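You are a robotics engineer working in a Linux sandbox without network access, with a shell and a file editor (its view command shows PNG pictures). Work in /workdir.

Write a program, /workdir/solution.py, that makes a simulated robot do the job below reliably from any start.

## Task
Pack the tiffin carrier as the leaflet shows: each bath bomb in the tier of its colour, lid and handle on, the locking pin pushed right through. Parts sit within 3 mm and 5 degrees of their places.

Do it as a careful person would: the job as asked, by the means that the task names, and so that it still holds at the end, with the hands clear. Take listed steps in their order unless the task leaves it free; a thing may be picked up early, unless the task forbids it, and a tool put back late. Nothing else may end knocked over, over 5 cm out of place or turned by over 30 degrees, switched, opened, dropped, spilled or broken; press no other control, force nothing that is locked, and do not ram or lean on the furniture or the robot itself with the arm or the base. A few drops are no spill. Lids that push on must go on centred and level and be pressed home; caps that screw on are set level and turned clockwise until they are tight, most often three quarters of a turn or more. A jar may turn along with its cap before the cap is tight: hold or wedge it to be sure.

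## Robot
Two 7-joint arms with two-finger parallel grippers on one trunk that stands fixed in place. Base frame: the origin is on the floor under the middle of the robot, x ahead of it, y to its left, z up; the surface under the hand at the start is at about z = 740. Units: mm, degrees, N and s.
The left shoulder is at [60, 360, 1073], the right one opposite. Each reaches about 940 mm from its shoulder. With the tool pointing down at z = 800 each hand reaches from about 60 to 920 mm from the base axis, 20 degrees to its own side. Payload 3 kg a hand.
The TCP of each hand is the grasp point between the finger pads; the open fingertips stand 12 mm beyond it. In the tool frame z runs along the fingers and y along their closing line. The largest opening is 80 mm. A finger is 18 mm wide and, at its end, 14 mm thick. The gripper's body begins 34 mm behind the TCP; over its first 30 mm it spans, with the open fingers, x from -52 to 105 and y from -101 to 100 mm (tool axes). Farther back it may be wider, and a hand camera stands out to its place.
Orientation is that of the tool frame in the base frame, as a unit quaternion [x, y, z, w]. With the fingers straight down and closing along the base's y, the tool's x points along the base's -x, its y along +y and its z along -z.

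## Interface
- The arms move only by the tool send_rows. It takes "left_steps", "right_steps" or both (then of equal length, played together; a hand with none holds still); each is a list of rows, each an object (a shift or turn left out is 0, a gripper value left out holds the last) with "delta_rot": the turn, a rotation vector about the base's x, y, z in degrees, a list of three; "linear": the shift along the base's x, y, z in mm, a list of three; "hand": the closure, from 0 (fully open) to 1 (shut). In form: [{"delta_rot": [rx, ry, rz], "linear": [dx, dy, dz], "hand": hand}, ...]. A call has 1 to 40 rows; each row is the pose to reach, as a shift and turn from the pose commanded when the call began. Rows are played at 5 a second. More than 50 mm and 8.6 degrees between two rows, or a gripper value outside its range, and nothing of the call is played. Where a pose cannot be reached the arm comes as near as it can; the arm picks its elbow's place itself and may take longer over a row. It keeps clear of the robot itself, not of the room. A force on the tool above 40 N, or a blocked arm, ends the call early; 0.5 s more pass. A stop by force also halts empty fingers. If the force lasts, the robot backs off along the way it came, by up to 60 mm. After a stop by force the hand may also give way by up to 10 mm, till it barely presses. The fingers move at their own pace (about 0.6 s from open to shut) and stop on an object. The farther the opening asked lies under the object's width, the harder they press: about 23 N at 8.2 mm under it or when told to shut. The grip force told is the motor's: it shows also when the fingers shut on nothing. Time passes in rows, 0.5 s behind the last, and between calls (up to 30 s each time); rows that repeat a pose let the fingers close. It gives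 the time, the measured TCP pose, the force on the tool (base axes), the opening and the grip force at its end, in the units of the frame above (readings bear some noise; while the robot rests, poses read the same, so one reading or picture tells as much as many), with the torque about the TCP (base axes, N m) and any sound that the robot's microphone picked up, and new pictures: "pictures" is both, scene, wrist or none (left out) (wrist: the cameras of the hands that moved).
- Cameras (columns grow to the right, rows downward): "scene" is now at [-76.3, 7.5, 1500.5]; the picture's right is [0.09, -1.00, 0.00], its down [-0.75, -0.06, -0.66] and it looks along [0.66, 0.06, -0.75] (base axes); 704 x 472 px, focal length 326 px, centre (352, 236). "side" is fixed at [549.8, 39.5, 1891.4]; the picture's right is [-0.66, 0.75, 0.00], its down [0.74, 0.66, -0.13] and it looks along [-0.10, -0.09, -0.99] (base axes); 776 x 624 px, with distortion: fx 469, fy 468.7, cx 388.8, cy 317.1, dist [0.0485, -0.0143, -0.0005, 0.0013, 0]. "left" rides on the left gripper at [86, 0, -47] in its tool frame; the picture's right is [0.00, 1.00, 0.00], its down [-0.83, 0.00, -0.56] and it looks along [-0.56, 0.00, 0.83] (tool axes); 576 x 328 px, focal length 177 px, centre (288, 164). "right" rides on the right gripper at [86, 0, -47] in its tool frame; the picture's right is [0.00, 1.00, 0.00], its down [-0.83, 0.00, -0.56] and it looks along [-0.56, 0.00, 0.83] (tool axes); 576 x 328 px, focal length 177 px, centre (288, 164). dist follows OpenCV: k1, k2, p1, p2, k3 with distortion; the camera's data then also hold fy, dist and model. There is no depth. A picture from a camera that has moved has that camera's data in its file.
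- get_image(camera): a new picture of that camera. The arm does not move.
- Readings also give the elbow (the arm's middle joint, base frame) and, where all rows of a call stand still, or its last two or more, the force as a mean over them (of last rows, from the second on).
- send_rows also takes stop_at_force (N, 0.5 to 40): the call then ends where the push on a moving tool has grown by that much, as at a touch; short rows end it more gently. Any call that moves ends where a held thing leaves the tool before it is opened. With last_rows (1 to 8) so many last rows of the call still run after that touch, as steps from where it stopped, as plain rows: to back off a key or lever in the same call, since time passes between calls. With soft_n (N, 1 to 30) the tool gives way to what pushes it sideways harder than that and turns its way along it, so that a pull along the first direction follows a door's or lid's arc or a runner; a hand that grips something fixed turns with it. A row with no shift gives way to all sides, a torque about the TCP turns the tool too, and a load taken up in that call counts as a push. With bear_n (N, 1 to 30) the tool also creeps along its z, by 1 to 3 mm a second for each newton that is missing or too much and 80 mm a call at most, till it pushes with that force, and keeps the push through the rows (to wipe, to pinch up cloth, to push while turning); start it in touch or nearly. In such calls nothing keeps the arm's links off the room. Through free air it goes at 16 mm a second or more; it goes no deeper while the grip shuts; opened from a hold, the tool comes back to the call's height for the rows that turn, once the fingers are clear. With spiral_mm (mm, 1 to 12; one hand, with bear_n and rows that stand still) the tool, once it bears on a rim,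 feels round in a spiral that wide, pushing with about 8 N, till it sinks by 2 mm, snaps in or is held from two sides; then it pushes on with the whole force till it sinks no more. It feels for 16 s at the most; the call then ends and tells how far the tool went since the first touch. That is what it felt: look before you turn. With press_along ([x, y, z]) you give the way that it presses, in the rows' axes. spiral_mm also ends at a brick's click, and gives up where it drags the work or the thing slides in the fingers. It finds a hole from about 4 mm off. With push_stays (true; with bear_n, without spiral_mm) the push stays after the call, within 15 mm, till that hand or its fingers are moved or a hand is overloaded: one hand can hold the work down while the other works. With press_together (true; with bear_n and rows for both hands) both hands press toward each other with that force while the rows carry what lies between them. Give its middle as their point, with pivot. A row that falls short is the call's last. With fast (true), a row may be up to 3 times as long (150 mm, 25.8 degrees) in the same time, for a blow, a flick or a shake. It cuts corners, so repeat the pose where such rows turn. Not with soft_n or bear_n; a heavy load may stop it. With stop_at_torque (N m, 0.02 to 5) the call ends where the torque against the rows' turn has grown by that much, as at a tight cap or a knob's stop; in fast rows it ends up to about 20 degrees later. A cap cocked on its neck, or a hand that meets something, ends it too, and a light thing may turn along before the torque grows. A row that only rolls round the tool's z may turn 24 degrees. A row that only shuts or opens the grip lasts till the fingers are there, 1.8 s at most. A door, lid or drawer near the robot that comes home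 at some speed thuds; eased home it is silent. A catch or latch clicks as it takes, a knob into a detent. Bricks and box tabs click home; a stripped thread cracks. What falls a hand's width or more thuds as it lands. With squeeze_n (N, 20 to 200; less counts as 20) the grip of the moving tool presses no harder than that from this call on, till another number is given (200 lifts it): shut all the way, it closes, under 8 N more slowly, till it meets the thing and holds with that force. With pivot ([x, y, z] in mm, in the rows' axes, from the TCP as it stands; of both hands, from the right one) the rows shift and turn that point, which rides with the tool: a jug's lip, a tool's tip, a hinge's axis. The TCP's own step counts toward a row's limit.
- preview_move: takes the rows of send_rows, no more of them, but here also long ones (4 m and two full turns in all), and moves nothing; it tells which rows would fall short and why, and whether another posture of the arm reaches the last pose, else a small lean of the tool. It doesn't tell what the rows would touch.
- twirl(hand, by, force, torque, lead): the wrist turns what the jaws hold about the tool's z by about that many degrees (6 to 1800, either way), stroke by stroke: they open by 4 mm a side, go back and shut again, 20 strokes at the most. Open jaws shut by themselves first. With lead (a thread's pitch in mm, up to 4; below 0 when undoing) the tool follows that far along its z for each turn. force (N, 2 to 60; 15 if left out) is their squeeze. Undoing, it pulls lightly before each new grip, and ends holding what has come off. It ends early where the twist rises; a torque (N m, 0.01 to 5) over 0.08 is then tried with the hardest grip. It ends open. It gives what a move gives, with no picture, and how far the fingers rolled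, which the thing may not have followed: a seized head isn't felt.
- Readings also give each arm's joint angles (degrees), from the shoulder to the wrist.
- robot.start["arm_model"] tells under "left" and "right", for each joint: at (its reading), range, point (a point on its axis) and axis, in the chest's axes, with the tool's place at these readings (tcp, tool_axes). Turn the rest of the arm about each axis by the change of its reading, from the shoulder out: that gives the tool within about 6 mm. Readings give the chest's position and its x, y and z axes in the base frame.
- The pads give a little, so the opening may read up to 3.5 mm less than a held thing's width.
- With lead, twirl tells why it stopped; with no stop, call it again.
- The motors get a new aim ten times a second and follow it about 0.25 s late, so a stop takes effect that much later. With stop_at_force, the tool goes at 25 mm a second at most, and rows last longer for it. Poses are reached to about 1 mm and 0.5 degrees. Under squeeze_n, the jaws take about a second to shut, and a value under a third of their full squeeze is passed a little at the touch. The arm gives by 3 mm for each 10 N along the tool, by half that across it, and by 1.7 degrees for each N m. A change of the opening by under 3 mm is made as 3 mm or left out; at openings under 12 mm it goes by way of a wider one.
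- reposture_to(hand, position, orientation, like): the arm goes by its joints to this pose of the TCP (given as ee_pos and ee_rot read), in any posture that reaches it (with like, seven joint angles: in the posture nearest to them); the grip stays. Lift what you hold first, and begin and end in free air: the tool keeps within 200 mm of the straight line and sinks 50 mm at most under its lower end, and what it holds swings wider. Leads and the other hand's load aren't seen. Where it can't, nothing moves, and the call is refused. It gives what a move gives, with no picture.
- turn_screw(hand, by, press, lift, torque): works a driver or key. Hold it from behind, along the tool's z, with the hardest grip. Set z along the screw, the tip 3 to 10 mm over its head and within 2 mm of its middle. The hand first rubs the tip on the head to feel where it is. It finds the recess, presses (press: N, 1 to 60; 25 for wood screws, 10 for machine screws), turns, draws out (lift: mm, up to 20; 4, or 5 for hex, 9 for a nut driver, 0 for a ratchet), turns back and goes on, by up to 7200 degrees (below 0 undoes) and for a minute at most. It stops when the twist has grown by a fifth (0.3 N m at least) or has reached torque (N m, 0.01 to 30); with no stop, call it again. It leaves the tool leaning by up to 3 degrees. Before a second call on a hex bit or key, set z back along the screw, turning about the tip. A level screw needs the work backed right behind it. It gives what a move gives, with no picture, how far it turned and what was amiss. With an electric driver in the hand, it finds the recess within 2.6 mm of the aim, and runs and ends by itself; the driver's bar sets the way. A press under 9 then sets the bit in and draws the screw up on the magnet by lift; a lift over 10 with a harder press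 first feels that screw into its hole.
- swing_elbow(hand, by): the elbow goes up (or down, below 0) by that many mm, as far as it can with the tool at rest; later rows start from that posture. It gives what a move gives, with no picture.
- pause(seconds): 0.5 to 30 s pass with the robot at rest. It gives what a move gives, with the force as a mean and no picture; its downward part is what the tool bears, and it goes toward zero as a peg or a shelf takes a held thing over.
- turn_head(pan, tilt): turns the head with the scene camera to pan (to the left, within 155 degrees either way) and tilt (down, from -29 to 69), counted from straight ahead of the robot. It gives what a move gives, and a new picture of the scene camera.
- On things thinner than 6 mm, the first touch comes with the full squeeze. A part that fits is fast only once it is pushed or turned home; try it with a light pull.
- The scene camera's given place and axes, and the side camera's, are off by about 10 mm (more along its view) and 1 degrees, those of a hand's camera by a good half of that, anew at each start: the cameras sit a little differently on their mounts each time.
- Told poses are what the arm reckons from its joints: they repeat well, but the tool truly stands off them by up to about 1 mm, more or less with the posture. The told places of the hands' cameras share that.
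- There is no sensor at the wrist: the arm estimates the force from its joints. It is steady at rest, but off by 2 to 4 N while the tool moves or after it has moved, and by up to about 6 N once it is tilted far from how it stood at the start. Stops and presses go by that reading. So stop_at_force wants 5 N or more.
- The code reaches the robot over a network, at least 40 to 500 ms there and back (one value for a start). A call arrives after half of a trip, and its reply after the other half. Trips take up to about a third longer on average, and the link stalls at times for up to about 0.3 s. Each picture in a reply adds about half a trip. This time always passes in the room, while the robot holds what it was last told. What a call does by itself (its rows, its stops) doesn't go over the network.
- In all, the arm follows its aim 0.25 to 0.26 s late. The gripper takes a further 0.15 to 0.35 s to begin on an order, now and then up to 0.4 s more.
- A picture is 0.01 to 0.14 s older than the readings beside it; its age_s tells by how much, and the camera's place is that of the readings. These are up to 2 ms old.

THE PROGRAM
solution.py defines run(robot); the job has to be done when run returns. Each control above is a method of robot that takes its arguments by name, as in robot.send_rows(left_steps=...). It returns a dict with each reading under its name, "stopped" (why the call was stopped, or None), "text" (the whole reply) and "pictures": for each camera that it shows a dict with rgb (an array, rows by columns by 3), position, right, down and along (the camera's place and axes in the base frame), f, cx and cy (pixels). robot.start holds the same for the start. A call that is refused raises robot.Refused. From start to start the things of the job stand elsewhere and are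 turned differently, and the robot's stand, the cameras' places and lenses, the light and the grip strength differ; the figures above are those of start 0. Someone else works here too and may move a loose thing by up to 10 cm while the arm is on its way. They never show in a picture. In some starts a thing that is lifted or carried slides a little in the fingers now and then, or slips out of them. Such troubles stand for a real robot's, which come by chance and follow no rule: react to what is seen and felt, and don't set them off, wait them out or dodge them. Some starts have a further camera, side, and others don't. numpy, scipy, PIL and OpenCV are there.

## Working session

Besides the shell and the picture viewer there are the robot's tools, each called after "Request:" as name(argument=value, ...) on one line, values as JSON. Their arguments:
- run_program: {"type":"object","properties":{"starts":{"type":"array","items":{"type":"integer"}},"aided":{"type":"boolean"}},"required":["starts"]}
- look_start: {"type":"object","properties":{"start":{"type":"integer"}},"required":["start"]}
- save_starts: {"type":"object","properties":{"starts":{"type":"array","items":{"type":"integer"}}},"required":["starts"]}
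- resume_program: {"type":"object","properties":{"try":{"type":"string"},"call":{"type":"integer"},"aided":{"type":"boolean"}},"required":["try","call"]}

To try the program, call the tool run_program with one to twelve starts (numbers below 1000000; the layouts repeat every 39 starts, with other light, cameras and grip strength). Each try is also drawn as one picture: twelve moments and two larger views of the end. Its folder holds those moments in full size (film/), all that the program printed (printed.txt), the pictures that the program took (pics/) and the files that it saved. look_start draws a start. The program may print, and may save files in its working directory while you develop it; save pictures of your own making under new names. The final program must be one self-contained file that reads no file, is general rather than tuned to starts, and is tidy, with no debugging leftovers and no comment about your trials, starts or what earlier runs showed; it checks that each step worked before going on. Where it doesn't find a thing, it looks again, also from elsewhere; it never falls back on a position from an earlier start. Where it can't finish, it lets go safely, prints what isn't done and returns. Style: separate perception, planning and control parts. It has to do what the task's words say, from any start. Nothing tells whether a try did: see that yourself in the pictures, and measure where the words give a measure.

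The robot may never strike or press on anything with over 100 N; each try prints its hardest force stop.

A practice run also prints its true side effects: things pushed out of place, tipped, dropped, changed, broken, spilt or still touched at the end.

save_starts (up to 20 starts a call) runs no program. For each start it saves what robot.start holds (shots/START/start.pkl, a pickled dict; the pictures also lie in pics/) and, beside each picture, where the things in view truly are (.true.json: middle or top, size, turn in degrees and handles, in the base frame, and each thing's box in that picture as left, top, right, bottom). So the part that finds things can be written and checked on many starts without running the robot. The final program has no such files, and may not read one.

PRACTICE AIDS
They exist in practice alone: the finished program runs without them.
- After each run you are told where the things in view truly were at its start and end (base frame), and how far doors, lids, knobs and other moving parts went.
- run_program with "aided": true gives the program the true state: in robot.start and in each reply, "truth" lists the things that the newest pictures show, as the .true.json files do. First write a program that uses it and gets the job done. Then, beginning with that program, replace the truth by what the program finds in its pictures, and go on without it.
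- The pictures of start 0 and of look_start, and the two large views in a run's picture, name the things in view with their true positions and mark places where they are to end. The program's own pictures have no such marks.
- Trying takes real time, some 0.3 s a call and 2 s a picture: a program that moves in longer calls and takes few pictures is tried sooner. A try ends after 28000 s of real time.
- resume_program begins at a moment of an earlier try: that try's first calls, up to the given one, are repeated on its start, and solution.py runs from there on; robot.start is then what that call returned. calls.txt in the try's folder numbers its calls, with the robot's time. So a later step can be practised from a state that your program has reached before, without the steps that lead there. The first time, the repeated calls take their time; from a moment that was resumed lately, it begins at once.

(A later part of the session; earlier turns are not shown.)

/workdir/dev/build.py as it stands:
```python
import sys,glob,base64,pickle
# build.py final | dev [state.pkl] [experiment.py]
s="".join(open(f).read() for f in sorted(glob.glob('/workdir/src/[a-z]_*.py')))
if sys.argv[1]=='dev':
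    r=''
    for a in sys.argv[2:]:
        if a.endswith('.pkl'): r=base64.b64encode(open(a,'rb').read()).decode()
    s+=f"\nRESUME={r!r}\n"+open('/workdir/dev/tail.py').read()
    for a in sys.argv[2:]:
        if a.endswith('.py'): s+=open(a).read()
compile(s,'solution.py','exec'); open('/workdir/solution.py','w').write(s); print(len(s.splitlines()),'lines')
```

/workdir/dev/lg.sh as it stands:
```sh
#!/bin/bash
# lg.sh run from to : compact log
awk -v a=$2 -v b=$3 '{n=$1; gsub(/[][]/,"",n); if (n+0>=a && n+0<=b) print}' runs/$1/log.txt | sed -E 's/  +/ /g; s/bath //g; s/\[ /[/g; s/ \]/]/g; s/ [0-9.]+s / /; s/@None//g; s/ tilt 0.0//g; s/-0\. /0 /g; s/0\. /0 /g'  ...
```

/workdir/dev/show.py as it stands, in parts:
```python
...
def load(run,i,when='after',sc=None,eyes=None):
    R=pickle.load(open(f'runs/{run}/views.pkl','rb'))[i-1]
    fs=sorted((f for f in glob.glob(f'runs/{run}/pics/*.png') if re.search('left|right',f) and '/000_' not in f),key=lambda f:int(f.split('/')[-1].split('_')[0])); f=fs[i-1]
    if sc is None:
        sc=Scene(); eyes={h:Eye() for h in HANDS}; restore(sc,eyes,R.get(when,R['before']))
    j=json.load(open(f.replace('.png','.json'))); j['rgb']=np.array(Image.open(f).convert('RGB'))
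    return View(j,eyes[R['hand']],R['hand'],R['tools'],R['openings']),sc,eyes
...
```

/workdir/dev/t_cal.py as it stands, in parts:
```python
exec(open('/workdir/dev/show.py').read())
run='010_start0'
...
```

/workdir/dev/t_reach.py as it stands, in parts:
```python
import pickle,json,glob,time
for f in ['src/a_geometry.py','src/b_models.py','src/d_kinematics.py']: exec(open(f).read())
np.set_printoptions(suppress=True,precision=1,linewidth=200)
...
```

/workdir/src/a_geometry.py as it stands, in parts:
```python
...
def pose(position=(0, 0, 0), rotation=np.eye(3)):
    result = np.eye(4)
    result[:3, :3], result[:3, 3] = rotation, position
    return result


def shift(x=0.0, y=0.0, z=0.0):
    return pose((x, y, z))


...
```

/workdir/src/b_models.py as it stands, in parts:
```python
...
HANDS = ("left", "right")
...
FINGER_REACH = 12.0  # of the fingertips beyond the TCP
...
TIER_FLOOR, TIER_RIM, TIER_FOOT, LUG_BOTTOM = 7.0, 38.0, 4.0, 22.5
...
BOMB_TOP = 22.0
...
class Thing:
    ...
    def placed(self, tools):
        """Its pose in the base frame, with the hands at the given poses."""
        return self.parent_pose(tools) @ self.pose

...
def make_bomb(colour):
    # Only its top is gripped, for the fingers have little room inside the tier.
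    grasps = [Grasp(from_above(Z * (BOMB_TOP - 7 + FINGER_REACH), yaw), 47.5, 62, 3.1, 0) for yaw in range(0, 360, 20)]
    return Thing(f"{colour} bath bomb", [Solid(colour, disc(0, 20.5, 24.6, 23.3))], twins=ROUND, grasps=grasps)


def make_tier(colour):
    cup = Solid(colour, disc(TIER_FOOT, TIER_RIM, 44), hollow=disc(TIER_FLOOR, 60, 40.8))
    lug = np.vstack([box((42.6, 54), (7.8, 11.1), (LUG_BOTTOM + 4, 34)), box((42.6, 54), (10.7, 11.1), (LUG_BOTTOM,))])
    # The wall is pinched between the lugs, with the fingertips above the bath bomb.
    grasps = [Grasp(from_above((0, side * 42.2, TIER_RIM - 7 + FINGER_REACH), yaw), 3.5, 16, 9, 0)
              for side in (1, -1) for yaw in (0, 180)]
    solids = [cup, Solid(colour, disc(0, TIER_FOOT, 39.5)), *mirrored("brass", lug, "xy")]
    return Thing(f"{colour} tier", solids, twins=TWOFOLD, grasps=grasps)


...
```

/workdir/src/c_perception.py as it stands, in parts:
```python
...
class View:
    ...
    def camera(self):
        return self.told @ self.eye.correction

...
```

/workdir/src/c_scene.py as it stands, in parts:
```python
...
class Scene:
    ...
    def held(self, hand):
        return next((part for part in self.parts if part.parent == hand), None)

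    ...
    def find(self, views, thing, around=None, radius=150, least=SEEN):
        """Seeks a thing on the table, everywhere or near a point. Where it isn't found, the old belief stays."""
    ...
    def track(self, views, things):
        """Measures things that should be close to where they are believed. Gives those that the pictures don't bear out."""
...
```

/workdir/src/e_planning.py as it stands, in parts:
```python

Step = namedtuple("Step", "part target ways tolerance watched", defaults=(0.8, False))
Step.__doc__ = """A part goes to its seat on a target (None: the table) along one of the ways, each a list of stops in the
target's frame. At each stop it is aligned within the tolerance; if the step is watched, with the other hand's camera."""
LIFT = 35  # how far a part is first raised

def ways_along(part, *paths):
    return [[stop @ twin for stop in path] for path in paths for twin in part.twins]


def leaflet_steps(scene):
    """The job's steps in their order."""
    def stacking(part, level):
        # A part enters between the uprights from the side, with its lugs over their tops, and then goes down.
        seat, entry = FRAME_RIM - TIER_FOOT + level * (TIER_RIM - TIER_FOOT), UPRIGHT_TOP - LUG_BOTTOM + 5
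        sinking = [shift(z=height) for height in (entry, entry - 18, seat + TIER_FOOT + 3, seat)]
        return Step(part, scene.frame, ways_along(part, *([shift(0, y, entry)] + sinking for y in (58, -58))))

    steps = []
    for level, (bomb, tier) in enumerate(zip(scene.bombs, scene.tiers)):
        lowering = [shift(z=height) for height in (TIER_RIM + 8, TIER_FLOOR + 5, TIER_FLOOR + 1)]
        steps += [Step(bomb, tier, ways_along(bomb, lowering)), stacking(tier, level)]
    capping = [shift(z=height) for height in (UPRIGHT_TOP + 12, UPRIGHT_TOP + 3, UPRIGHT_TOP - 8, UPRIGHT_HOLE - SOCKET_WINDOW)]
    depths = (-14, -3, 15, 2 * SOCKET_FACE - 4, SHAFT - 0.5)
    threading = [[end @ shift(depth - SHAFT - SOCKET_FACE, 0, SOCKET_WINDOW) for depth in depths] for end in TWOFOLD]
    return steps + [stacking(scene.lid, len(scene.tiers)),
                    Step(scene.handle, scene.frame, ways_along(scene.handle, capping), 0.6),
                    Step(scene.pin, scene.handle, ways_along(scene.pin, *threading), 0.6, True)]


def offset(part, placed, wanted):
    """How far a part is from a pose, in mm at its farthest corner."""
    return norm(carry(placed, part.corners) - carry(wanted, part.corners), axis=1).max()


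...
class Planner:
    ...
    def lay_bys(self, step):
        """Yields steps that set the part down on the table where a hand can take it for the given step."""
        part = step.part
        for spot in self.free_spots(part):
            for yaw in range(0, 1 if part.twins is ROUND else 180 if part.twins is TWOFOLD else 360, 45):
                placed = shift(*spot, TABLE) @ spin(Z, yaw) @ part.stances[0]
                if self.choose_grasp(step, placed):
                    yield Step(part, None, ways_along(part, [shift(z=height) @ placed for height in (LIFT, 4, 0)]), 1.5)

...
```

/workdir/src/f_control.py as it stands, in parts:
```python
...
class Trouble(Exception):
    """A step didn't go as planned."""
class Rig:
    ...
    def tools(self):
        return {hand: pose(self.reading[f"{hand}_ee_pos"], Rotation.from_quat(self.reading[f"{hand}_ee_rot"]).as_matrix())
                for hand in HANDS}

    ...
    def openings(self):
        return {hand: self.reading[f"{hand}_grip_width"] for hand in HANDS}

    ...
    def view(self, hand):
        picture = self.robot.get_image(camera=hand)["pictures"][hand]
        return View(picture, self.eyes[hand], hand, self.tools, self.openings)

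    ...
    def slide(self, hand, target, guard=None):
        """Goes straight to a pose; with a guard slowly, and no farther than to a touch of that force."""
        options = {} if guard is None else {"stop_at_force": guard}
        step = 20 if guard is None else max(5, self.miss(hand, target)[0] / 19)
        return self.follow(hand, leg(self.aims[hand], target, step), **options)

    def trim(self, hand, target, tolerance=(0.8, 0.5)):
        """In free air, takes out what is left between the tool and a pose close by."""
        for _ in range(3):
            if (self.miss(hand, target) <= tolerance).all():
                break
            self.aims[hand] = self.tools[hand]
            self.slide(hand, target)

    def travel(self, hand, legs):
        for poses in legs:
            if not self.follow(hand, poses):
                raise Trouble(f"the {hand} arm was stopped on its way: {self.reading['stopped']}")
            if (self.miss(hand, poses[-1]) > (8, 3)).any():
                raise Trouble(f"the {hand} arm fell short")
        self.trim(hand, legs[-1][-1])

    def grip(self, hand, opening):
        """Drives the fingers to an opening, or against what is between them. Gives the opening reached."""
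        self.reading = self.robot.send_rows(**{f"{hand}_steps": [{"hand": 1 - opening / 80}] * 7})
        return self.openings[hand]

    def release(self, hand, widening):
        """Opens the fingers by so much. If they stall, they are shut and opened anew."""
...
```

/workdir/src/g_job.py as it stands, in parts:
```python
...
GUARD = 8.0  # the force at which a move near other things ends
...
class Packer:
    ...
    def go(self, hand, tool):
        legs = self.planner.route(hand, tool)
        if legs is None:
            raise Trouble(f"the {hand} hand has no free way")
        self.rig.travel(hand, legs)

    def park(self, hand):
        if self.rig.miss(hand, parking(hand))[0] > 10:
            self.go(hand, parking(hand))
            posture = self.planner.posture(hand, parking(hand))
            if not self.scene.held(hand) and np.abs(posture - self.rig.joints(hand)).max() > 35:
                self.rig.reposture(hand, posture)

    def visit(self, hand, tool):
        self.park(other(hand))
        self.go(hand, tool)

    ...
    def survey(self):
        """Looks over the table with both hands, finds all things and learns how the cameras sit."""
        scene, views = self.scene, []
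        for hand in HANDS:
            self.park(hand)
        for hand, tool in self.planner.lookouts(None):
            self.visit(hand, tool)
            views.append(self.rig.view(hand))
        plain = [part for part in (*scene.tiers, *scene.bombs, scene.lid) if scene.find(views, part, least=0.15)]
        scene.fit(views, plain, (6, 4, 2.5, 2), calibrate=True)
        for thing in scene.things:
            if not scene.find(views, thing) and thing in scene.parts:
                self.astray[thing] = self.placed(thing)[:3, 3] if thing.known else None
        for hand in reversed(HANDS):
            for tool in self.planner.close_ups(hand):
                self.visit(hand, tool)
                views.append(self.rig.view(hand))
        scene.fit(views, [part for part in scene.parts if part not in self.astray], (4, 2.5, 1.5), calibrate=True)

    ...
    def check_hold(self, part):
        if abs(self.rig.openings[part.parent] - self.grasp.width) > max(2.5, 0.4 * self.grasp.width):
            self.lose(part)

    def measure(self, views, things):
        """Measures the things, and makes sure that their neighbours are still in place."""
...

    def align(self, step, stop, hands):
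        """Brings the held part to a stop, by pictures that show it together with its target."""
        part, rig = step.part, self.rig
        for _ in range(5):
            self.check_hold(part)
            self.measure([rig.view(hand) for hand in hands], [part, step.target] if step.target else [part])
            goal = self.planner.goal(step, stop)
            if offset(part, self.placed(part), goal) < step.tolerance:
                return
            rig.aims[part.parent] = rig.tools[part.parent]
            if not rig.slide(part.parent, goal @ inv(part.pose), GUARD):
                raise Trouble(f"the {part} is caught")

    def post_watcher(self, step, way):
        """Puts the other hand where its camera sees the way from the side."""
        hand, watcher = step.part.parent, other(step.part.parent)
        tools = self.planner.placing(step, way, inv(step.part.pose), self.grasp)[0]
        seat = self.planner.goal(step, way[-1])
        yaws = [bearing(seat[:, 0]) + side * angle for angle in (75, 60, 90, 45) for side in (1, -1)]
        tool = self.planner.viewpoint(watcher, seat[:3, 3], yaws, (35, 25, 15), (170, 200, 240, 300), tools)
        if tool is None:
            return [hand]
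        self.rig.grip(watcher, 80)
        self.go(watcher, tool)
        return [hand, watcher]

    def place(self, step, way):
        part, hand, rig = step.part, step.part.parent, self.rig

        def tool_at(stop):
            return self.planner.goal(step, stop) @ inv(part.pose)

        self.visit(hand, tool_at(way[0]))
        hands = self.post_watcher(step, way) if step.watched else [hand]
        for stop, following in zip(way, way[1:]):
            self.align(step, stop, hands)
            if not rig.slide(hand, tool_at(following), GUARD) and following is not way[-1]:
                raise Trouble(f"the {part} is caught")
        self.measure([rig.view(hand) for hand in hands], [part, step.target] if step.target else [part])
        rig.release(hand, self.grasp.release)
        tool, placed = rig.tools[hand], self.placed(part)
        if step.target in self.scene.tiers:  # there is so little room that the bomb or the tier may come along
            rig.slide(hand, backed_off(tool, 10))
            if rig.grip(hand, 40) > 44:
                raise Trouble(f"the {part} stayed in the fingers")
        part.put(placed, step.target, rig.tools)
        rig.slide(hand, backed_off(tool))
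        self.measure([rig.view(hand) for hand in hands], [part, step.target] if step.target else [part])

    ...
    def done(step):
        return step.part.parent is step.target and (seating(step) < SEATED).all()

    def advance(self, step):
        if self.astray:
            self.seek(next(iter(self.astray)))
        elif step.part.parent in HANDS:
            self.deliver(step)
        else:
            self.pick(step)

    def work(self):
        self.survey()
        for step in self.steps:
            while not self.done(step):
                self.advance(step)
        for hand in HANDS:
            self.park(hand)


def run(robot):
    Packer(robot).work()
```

View /workdir/dev/m0.png

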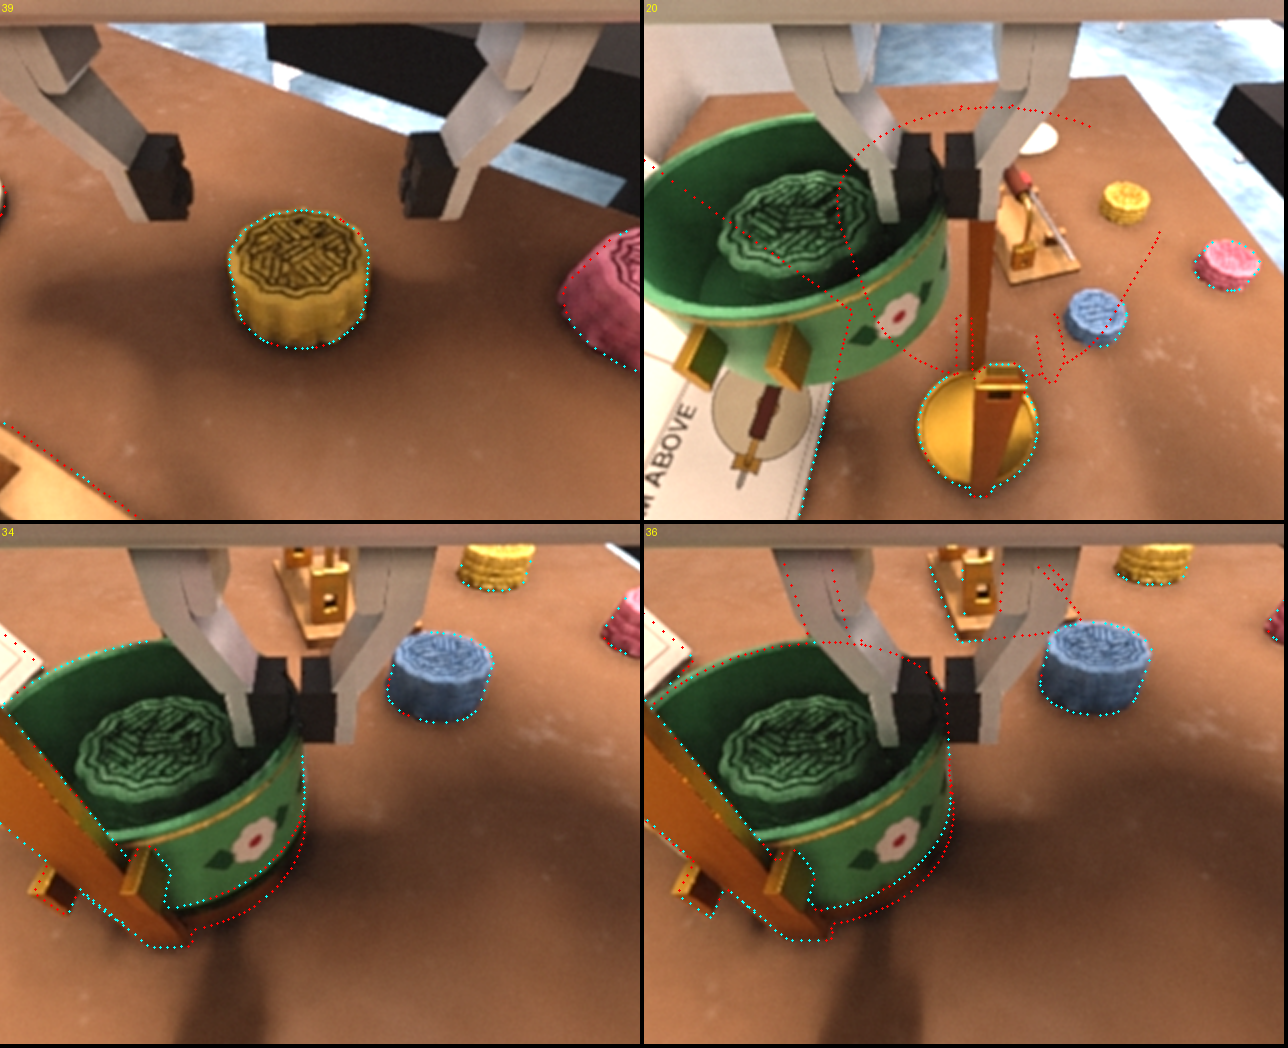

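```bash
cd /workdir && python - <<'E'
p='dev/show.py'; s=open(p).read()
s=s.replace("R=pickle.load(open(f'runs/{run}/views.pkl','rb'))[i-1]","RR=pickle.load(open(f'runs/{run}/views.pkl','rb')); R=RR[i-1]").replace("f=fs[i-1]","f=fs[i-1-len(RR)]")
open(p,'w').write(s)
E
cat > dev/x1.py <<'E'
def experiment(p):
    r=p.rig; h='left'; b=p.scene.bombs[1]; R=r.tools[h][:3,:3]
    for d in (7,7,7,6,6,5,5,9.5,9.5,9.5):
        r.grip(h,62); r.slide(h,pose(b.pose[:3,3]+Z*60,R)); V=[r.view(h)]
        if p.scene.track(V,[b]): p.scene.find(V,b,b.pose[:3,3])
        T=pose(b.pose[:3,3]+Z*(34-d),R); r.slide(h,T); r.trim(h,T,(0.5,1)); w=r.grip(h,0); ok=r.slide(h,shift(z=35)@T); w2=r.openings[h]
        print(d,b.pose[:2,3],w,ok,w2,r.reading['left_grasp_force']); r.slide(h,shift(z=0.5)@T) if ok else None
E
python dev/build.py dev runs/018_start0/state149.pkl dev/x1.py
```

```text
1520 lines
```

Request:
resume_program(try="018_start0", call=159, aided=true)

```text
start 0: the program ran to its end; ended at 382 s after 81 calls; force stops 0; side effects: tk bomb yellow is still touched; picture: runs/019_start0/film.png
truly, at the start (base frame, mm): tiffin frame middle [644.0, 48.0, 834.0], turned 86.0 degrees; green tier middle [724.0, 439.0, 759.0], turned -61.0 degrees; green bath bomb middle [449.0, -9.0, 751.0], turned -10.0 degrees; yellow tier middle [525.0, 249.0, 759.0], turned -100.0 degrees; yellow bath bomb middle [452.0, -192.0, 751.0], turned 158.0 degrees; pink tier middle [652.0, 247.0, 759.0], turned 175.0 degrees; pink bath bomb middle [386.0, -90.0, 751.0], turned -137.0 degrees; blue tier middle [539.0, 418.0, 759.0], turned -142.0 degrees; blue bath bomb middle [531.0, -39.0, 751.0], turned -112.0 degrees; tiffin lid middle [536.0, -355.0, 755.0],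 turned 97.0 degrees; tiffin handle middle [593.0, -155.0, 786.0], turned -79.0 degrees; locking pin middle [552.0, -167.0, 763.0], turned -79.0 degrees; handle rest middle [574.0, -159.0, 752.0], turned -79.0 degrees; leaflet middle [869.0, 126.0, 873.0], turned -97.0 degrees
truly, at the end (base frame, mm): tiffin frame middle [645.0, 48.0, 834.0], turned 89.0 degrees; green tier middle [645.0, 48.0, 765.0], turned -91.0 degrees; green bath bomb middle [645.0, 48.0, 764.0], turned -4.0 degrees; yellow tier middle [525.0, 249.0, 759.0], turned -100.0 degrees; yellow bath bomb middle [475.0, -206.0, 751.0], turned 164.0 degrees; pink tier middle [652.0, 247.0, 759.0], turned 175.0 degrees; pink bath bomb middle [386.0, -90.0, 751.0], turned -137.0 degrees; blue tier middle [539.0, 418.0, 759.0], turned -142.0 degrees; blue bath bomb middle [531.0, -39.0, 751.0], turned -112.0 degrees; tiffin lid middle [536.0, -355.0, 755.0], turned 97.0 degrees; tiffin handle middle [593.0, -155.0, 786.0], turned -79.0 degrees; locking pin middle [552.0, -167.0, 763.0], turned -79.0 degrees; handle rest middle [574.0, -159.0, 752.0], turned -79.0 degrees
7 [ 453.3 -192.2] 47.8 True 47.8 22.8
7 [ 454. -193.] 47.8 True 47.8 22.6
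7 [ 454.8 -192.4] 47.8 True 47.8 22.7
6 [ 455.3 -192.9] 47.8 False 37.8 0.0
6 [ 468.7 -198.9] 47.5 True 47.5 22.3
5 [ 473.1 -204. ] 47.0 True 47.0 23.0
5 [ 473.6 -204.3] 47.0 True 47.0 23.1
9.5 [ 474.4 -204.4] 47.5 True 47.5 22.8
9.5 [ 474.8 -205.1] 47.5 True 47.5 23.0
9.5 [ 475.  -205.8] 47.5 True 47.5 22.7
calls 230 pics 10 troubles []
```

```bash
cd /workdir && python - <<'E'
p='src/b_models.py'; s=open(p).read()
s=s.replace("(BOMB_TOP - 7 + FINGER_REACH)","(BOMB_TOP - 9.5 + FINGER_REACH)").replace("TIER_RIM - 7 + FINGER_REACH","TIER_RIM - 6.7 + FINGER_REACH")
open(p,'w').write(s)
p='src/e_planning.py'; s=open(p).read()
a=s.index('Step = namedtuple'); b=s.index('LIFT = 35')
s=s[:a]+'''Step = namedtuple("Step", "part target ways free tolerance watched", defaults=(False,))
Step.__doc__ = """A part goes to its seat on a target (None: the table) along one of the ways, each a list of stops in the
target's frame. At the first stops it is still free, and is aligned within the tolerance; from there the target
guides it. A watched step needs the other hand's camera."""
'''+s[b:]
s=s.replace("for y in (58, -58))))","for y in (58, -58))), 2, 1.5)").replace("ways_along(bomb, lowering))","ways_along(bomb, lowering), 1, 1.2)").replace("(TIER_RIM + 8, TIER_FLOOR + 5, TIER_FLOOR + 1)","(TIER_RIM + 6, TIER_FLOOR + 1)")
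s=s.replace("capping), 0.6)","capping), 2, 1.0)").replace("*threading), 0.6, True)","*threading), 2, 0.8, True)").replace("for height in (LIFT, 4, 0)]), 1.5)","for height in (LIFT, 0)]), 1, 3)")
s=s.replace("(entry, entry - 18, seat + TIER_FOOT + 3, seat)","(entry, entry - 15, seat)")
open(p,'w').write(s)
p='src/g_job.py'; s=open(p).read()
a=s.index("    def align("); b=s.index("    def post_watcher")
s=s[:a]+'''    def astray_from(self, step, stop, hands):
        """Measures the held part and its target in the same pictures. Gives how far the part is from a stop."""
        self.check_hold(step.part)
        self.measure([self.rig.view(hand) for hand in hands], [thing for thing in step[:2] if thing])
        return offset(step.part, self.placed(step.part), self.planner.goal(step, stop))

    def align(self, step, stop, hands):
        part, rig = step.part, self.rig
        for leeway in (1, 1, 1.2, 1.5, 2, 2):
            if self.astray_from(step, stop, hands) < step.tolerance * leeway:
                return
            rig.aims[part.parent] = rig.tools[part.parent]
            if not rig.slide(part.parent, self.planner.goal(step, stop) @ inv(part.pose), GUARD):
                break
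        raise Trouble(f"the {part} can't be aligned")

'''+s[b:]
a=s.index("    def place("); b=s.index("        rig.release(hand")
s=s[:a]+'''    def insert(self, step, way, hands):
        """Takes the held part along its way. If it catches on something, it is taken back to the first stop."""
        part, hand, rig, passed = step.part, step.part.parent, self.rig, []
        try:
            for index, stop in enumerate(way):
                goal = self.planner.goal(step, stop)
                if index:
                    passed.append(rig.aims[hand])
                    guided = goal @ inv(self.planner.goal(step, way[index - 1])) @ rig.aims[hand]
                    rig.slide(hand, goal @ inv(part.pose) if index < step.free else guided, GUARD)
                if index < step.free:
                    self.align(step, stop, hands)
                elif self.astray_from(step, stop, hands) > 4:
                    raise Trouble(f"the {part} is caught")
        except Trouble:
            for tool in passed[::-1] if part.parent == hand else ():
                rig.slide(hand, tool, 2 * GUARD)
            raise

    def place(self, step, way):
        part, hand, rig = step.part, step.part.parent, self.rig
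        self.visit(hand, self.planner.goal(step, way[0]) @ inv(part.pose))
        hands = self.post_watcher(step, way) if step.watched else [hand]
        self.insert(step, way, hands)
'''+s[b:]
s=s.replace("[part, step.target] if step.target else [part])","[thing for thing in step[:2] if thing])")
a=s.index("        for step in self.steps:"); b=s.index("        for hand in HANDS:\n            self.park(hand)\n\n\ndef run")
s=s[:a]+'''        for step in self.steps:
            for _ in range(8):
                if self.done(step):
                    break
                try:
                    self.advance(step)
                except Trouble as trouble:
                    pass
            else:
                raise Trouble("gave up")
'''+s[b:]
open(p,'w').write(s)
p='src/g_job.py'; s=open(p).read()
s=s.replace('''        if legs is None:
            raise Trouble(f"the {hand} hand has no free way")
        self.rig.travel(hand, legs)
''','''        if legs is None:
            raise Trouble(f"the {hand} hand has no free way")
        try:
            self.rig.travel(hand, legs)
        finally:
            if self.scene.held(hand):
                self.check_hold(self.scene.held(hand))
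''')
open(p,'w').write(s)
E
python dev/build.py dev runs/018_start0/state149.pkl
```

```text
1539 lines
```

Request:
resume_program(try="018_start0", call=149, aided=true)

```text
start 0: the program ran to its end; ended at 463 s after 131 calls; force stops 0; side effects: tk yellow is still touched; picture: runs/020_start0/film.png
truly, at the start (base frame, mm): tiffin frame middle [644.0, 48.0, 834.0], turned 86.0 degrees; green tier middle [724.0, 439.0, 759.0], turned -61.0 degrees; green bath bomb middle [449.0, -9.0, 751.0], turned -10.0 degrees; yellow tier middle [525.0, 249.0, 759.0], turned -100.0 degrees; yellow bath bomb middle [452.0, -192.0, 751.0], turned 158.0 degrees; pink tier middle [652.0, 247.0, 759.0], turned 175.0 degrees; pink bath bomb middle [386.0, -90.0, 751.0], turned -137.0 degrees; blue tier middle [539.0, 418.0, 759.0], turned -142.0 degrees; blue bath bomb middle [531.0, -39.0, 751.0], turned -112.0 degrees; tiffin lid middle [536.0, -355.0, 755.0], turned 97.0 degrees; tiffin handle middle [593.0, -155.0, 786.0], turned -79.0 degrees; locking pin middle [552.0, -167.0, 763.0], turned -79.0 degrees; handle rest middle [574.0, -159.0, 752.0], turned -79.0 degrees; leaflet middle [869.0, 126.0, 873.0], turned -97.0 degrees
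truly, at the end (base frame, mm): tiffin frame middle [624.0, 0.0, 834.0], turned 6.0 degrees; green tier middle [626.0, -11.0, 769.0], turned -161.0 degrees; green bath bomb middle [628.0, 5.0, 766.0], turned -84.0 degrees; yellow tier middle [622.0, -1.0, 930.0], turned -167.0 degrees; yellow bath bomb middle [638.0, 4.0, 929.0], turned 115.0 degrees; pink tier middle [652.0, 247.0, 759.0], turned 175.0 degrees; pink bath bomb middle [386.0, -90.0, 751.0], turned -137.0 degrees; blue tier middle [539.0, 418.0, 759.0], turned -142.0 degrees; blue bath bomb middle [531.0, -39.0, 751.0], turned -112.0 degrees; tiffin lid middle [536.0, -355.0, 755.0], turned 97.0 degrees; tiffin handle middle [593.0, -155.0, 786.0], turned -79.0 degrees; locking pin middle [552.0, -167.0, 763.0], turned -79.0 degrees; handle rest middle [574.0, -159.0, 752.0], turned -79.0 degrees; leaflet middle [869.0, 126.0, 873.0], turned -97.0 degrees
EXC Refused: row 1 steps farther than a row can; nothing moved
calls 280 pics 43 troubles ['197:the yellow tier is caught', '215:the yellow tier is caught', "232:the frame isn't where it was", "259:the yellow tier can't be made out in the hand", "278:the frame isn't where it was"]
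```

```bash
cd /workdir && dev/lg.sh 020_start0 176 233 XXXX 170; python dev/show.py 020_start0 11 14 15 16 sc=2 cols=2 box=100,0,480,300 gain=1.4
```

```text
[176] pic [9] yellow tier [526.3 248.1 740.] yaw 80.0 sup 0.85/118
[177] slide True miss [-0.7 0.3 -0.4 0.1 -0.2 0.2] F [-0.9 -1.1 1.7]
[178] pic [10] yellow tier [526.1 248.3 740.] yaw 79.9 sup 0.68/122
[179] grip left 0 -> 3.2 22.6
[181] pic [11] yellow tier@left slip [0.1 0 2.4 0.1 0 0.8] sup 0.68/97
[181] cpu 
[181] ADVANCE yellow tier left []
[184] go left [661. 48. 956.] [0.5 0.3] [24 29 4 95 -3 56 -61] dq 4.0
[184] align [0 58. 170.2]
[185] pic [12] yellow tier@left slip [-0.4 0.9 3.2 0.9 -0.3 0.8] sup 0.84/106 | frame [648.7 45.4 740.] yaw -91.7 sup 0.57/168
[186] slide True miss [0.2 0.3 0.2 -0.2 -0.4 0.] F [-1.1 -0.9 -0.5]
[187] pic [13] yellow tier@left slip [-0.5 1.2 2.9 1. -0.6 0.9] sup 0.86/106 | frame [649.1 45.3 740.] yaw -91.6 sup 0.54/166
[187] left [0.7 0.5 0.3 0.1 -0.6 0.1]
[188] slide True miss [0.3 0 0.6 0.1 -0.2 0.2] F [-1.2 -1.8 -0.4]
[188] align [0 0 170.2]
[189] pic [14] yellow tier@left slip [-0.3 1. 3.2 0.6 -0.4 0.9] sup 0.76/93 | frame [648. 45.2 740.] yaw -93.1 sup 0.61/106
[190] slide True miss [0.2 -0.2 -0.4 -0.1 -0.2 -0.3] F [-0.7 -1.8 0.8]
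[191] pic [15] yellow tier@left slip [-0.1 0.7 3.1 0.6 -0.9 0.6] sup 0.64/96 | frame [648.2 45. 740.] yaw -93.2 sup 0.58/105
[192] slide True miss [-0.3 0.5 -0.1 0 0.2 -0.3] F [-0.8 -1. 0.9]
[193] pic [16] yellow tier@left slip [-0.2 0.6 3.2 0.7 -0.9 0.7] sup 0.68/97 | frame [648.1 45. 740.] yaw -93.2 sup 0.62/104
[193] left [-0.3 0.4 -0.1 -0.1 0.1 -0.2]
[194] slide True miss [-0.5 0.7 -0.3 0 0.2 -0.3] F [-0.8 -0.9 0.7]
[195] pic [17] yellow tier@left slip [0.1 0.6 3.2 0.7 -0.9 0.8] sup 0.80/93 | frame [648.2 45.5 740.] yaw -92.5 sup 0.55/108
[196] slide True miss [-0.8 0.9 -1.7 0 0.4 -0.3] F [-1.2 -1. 4.]
[197] pic [18] yellow tier@left slip [-0.9 0.5 2.5 -1. 0.6 -0.1] sup 0.55/82 | frame [650.8 43.5 740.] yaw -90.4 sup 0.49/144
[197] TROUBLE the yellow tier is caught
[198] slide True miss [-0.7 0.5 -0.3 -0.1 0.1 -0.1] F [-1.6 0.9 0.]
[199] slide True miss [-0.4 0.8 0.2 -0.1 0.1 -0.1] F [-1.3 0.1 -0.5]
[200] slide True miss [-0.4 0 -0.2 -0.1 0.1 0.] F [0.3 -0.5 -1.5]
[200] ADVANCE yellow tier left []
[204] go left [666. 44. 956.] [0.5 0.3] [22 30 6 93 -2 58 -62] dq 5.0
[204] align [0 58. 170.2]
[205] pic [19] yellow tier@left slip [-0.4 0.9 2.1 1.6 -0.6 0.7] sup 0.90/104 | frame [648.8 45. 740.] yaw -91.9 sup 0.54/168
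[206] slide True miss [0.5 0.1 -0.9 -0.1 -0.2 -0.] F [-1.8 -2.3 0.5]
[207] pic [20] yellow tier@left slip [-0.3 0.8 2.2 1.6 -0.5 0.9] sup 0.84/104 | frame [648.7 45.4 740.] yaw -92.1 sup 0.59/166
[207] left [0.7 0.1 -0.7 -0.3 -0.2 -0.]
[208] slide True miss [0.2 0.2 -0.4 -0.3 -0.2 -0.] F [-1.9 0.3 -0.2]
[208] align [0 0 170.2]
[209] pic [21] yellow tier@left slip [-0.4 1. 3.6 0.6 -0.7 1.2] sup 0.73/93 | frame [648.5 45. 740.] yaw -93.2 sup 0.54/105
[210] slide True miss [0.2 -0.4 -0.2 0 0.2 0.3] F [-2. 0 -0.5]
[211] pic [22] yellow tier@left slip [-0.2 1.2 3.7 0.8 -0.8 1.2] sup 0.77/96 | frame [648.4 45.1 740.] yaw -93.7 sup 0.63/106
[211] left [-0.2 -0.3 -0.1 0.1 0 -0.3]
[212] slide True miss [0.1 -0.2 -0.1 -0.1 0.1 0.3] F [-2.3 -0.3 0.4]
[213] pic [23] yellow tier@left slip [0.2 0.5 3.5 0.6 -1.2 0.8] sup 0.78/93 | frame [648.2 45. 740.] yaw -93.6 sup 0.60/106
[214] slide True miss [-0.3 -0.1 -2.3 -0.1 0.5 0.1] F [-2.1 -0.7 3.4]
[215] pic [24] yellow tier@left slip [-0.2 0.5 3.2 -0.2 -0.2 1.6] sup 0.56/82 | frame [650.7 43.8 740.] yaw -90.9 sup 0.51/145
[215] TROUBLE the yellow tier is caught
[216] slide True miss [-0.5 -0.2 -0.1 0 0.2 0.3] F [-0.8 -1.3 -0.7]
[217] slide True miss [-0.3 -0.3 0.1 0 0.2 0.3] F [-1.3 -1.2 -0.2]
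[218] slide True miss [0 -0.2 0 0.3 0.3 0.1] F [-2. -1.6 0.6]
[218] ADVANCE yellow tier left []
[221] go left [666. 44. 957.] [0.6 0.1] [23 30 5 93 -3 57 -60] dq 5.0
[221] align [0 58. 170.2]
[222] pic [25] yellow tier@left slip [-0.2 0.8 2.3 1.5 -0.4 0.7] sup 0.86/106 | frame [649. 44.9 740.] yaw -91.7 sup 0.58/174
[223] slide True miss [0.4 -0.4 0 0.2 -0.1 0.1] F [-1.4 -0.7 -0.9]
[224] pic [26] yellow tier@left slip [-0.4 0.8 2.6 1.2 -0.7 0.9] sup 0.86/105 | frame [648.8 45.3 740.] yaw -92.1 sup 0.57/164
[224] left [0.1 0.2 0.2 0.4 0.2 -0.]
[225] slide True miss [0.6 0 -0.3 0 0.1 0.1] F [-0.4 -0.9 -0.5]
[225] align [0 0 170.2]
[226] pic [27] yellow tier@left slip [-0.2 1.1 4. 0.5 -0.7 0.9] sup 0.70/94 | frame [648.4 45.1 740.] yaw -93.3 sup 0.57/104
[227] slide True miss [0.1 -0.3 0.4 -0.1 0.2 -0.1] F [-0.8 -0.7 -0.7]
[228] pic [28] yellow tier@left slip [-0.1 0.7 3. 0.9 -1. 0.6] sup 0.69/95 | frame [648.4 45.1 740.] yaw -93.4 sup 0.61/104
[228] left [0.6 -0.6 -0.5 0.3 -0.2 -0.6]
[229] slide True miss [-0.3 -0.2 0.4 -0.1 0.2 -0.1] F [-0.6 -0.7 0.4]
[230] pic [29] yellow tier@left slip [0.3 0.7 3.7 0.5 -1. 1.2] sup 0.75/97 | frame [648.7 44.6 740.] yaw -93.7 sup 0.65/105
[231] slide True miss [-0.8 0.3 -1.4 0.2 0.3 -0.1] F [-1. -0.5 5.]
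[232] LOSE frame
[232] TROUBLE the frame isn't where it was
[233] slide True miss [0 -0.2 0.2 0.1 -0.1 -0.1] F [-2.3 -0.5 -0.9]
```

View /workdir/dev/m0.png

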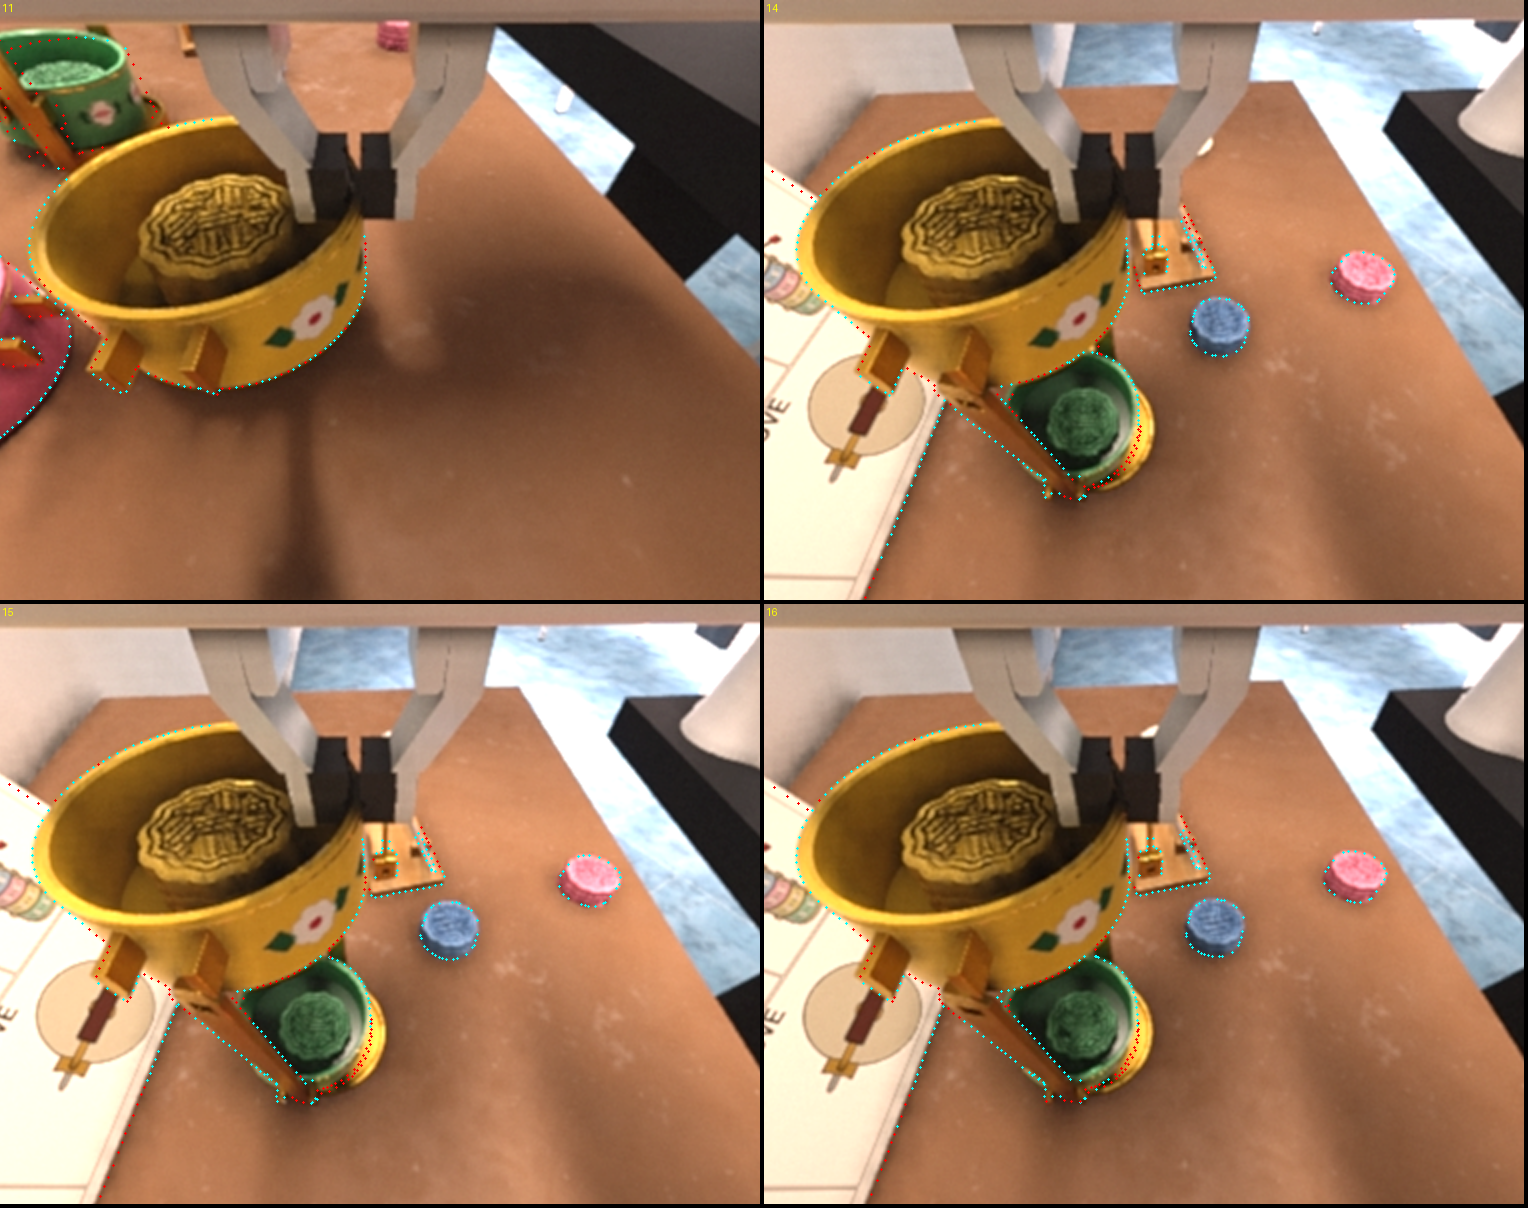

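```bash
cd /workdir && dev/lg.sh 020_start0 149 175 'slide True\|left \[-*[0-9.]* ' 170; grep ' go ' runs/020_start0/log.txt | head -4 | cut -c1-140; python dev/show.py 020_start0 1 4 5 7 8 11 sc=1 cols=3 gain=1.4 raw=1
```

```text
[149] ADVANCE yellow bomb None []
[150] grip left 62 -> 62.4 0.2
[153] pic [1] yellow bomb [453.5 -192.9 740.] yaw -120.3 sup 0.88/63
[155] pic [2] yellow bomb [453.6 -192.3 740.] yaw -120.2 sup 0.87/73
[157] pic [3] yellow bomb [453.7 -192.6 740.] yaw -119.8 sup 0.74/83
[158] grip left 0 -> 47.8 23.1
[160] pic [4] yellow bomb@left slip [-0.3 0.2 0 -0.8 0.6 0.] sup 0.83/61
[160] cpu 
[160] ADVANCE yellow bomb left []
[163] align [0 0 44.]
[164] pic [5] yellow bomb@left slip [-0.3 0.2 0 -0.8 0.6 0.] sup 0.83/24 | yellow tier [525.8 248.7 740.] yaw 79.7 sup 0.85/91
[166] pic [6] yellow bomb@left slip [-0.3 0.2 0 -0.8 0.6 0.] sup 0.00/0 | yellow tier [526. 248.6 740.] yaw 79.6 sup 0.65/126
[167] grip left 50.9 -> 50.5 0.2
[169] grip left 40 -> 39.7 0.0
[171] pic [7] yellow bomb@yellow tier [-0.3 -0.4 8.1] yaw -179.9 tilt 0.2 sup 0.00/0 | yellow tier [526.6 248.4 740.] yaw 79.6 sup 0.85/125
[171] cpu [0.5 0.2]
[171] ADVANCE yellow tier None []
[172] grip left 16 -> 15.7 0.2
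[174] pic [8] yellow tier [526.5 248.1 740.] yaw 80.0 sup 0.85/112
[152]   go left [ 453. -192.  820.] 0.1s [0.4 0.5] [ 44  42  12  96 -12  43 -80] dq 12.0
[163]   go left [526. 249. 809.] 0.2s [0.6 0.3] [  12   19    2  140   -1   22 -106] dq 1.0
[173]   go left [485. 256. 838.] 0.0s [0.4 0.3] [ 14   9   0 149   1  22 -87] dq 1.0
[184]   go left [661.  48. 956.] 0.3s [0.5 0.3] [ 24  29   4  95  -3  56 -61] dq 4.0
```

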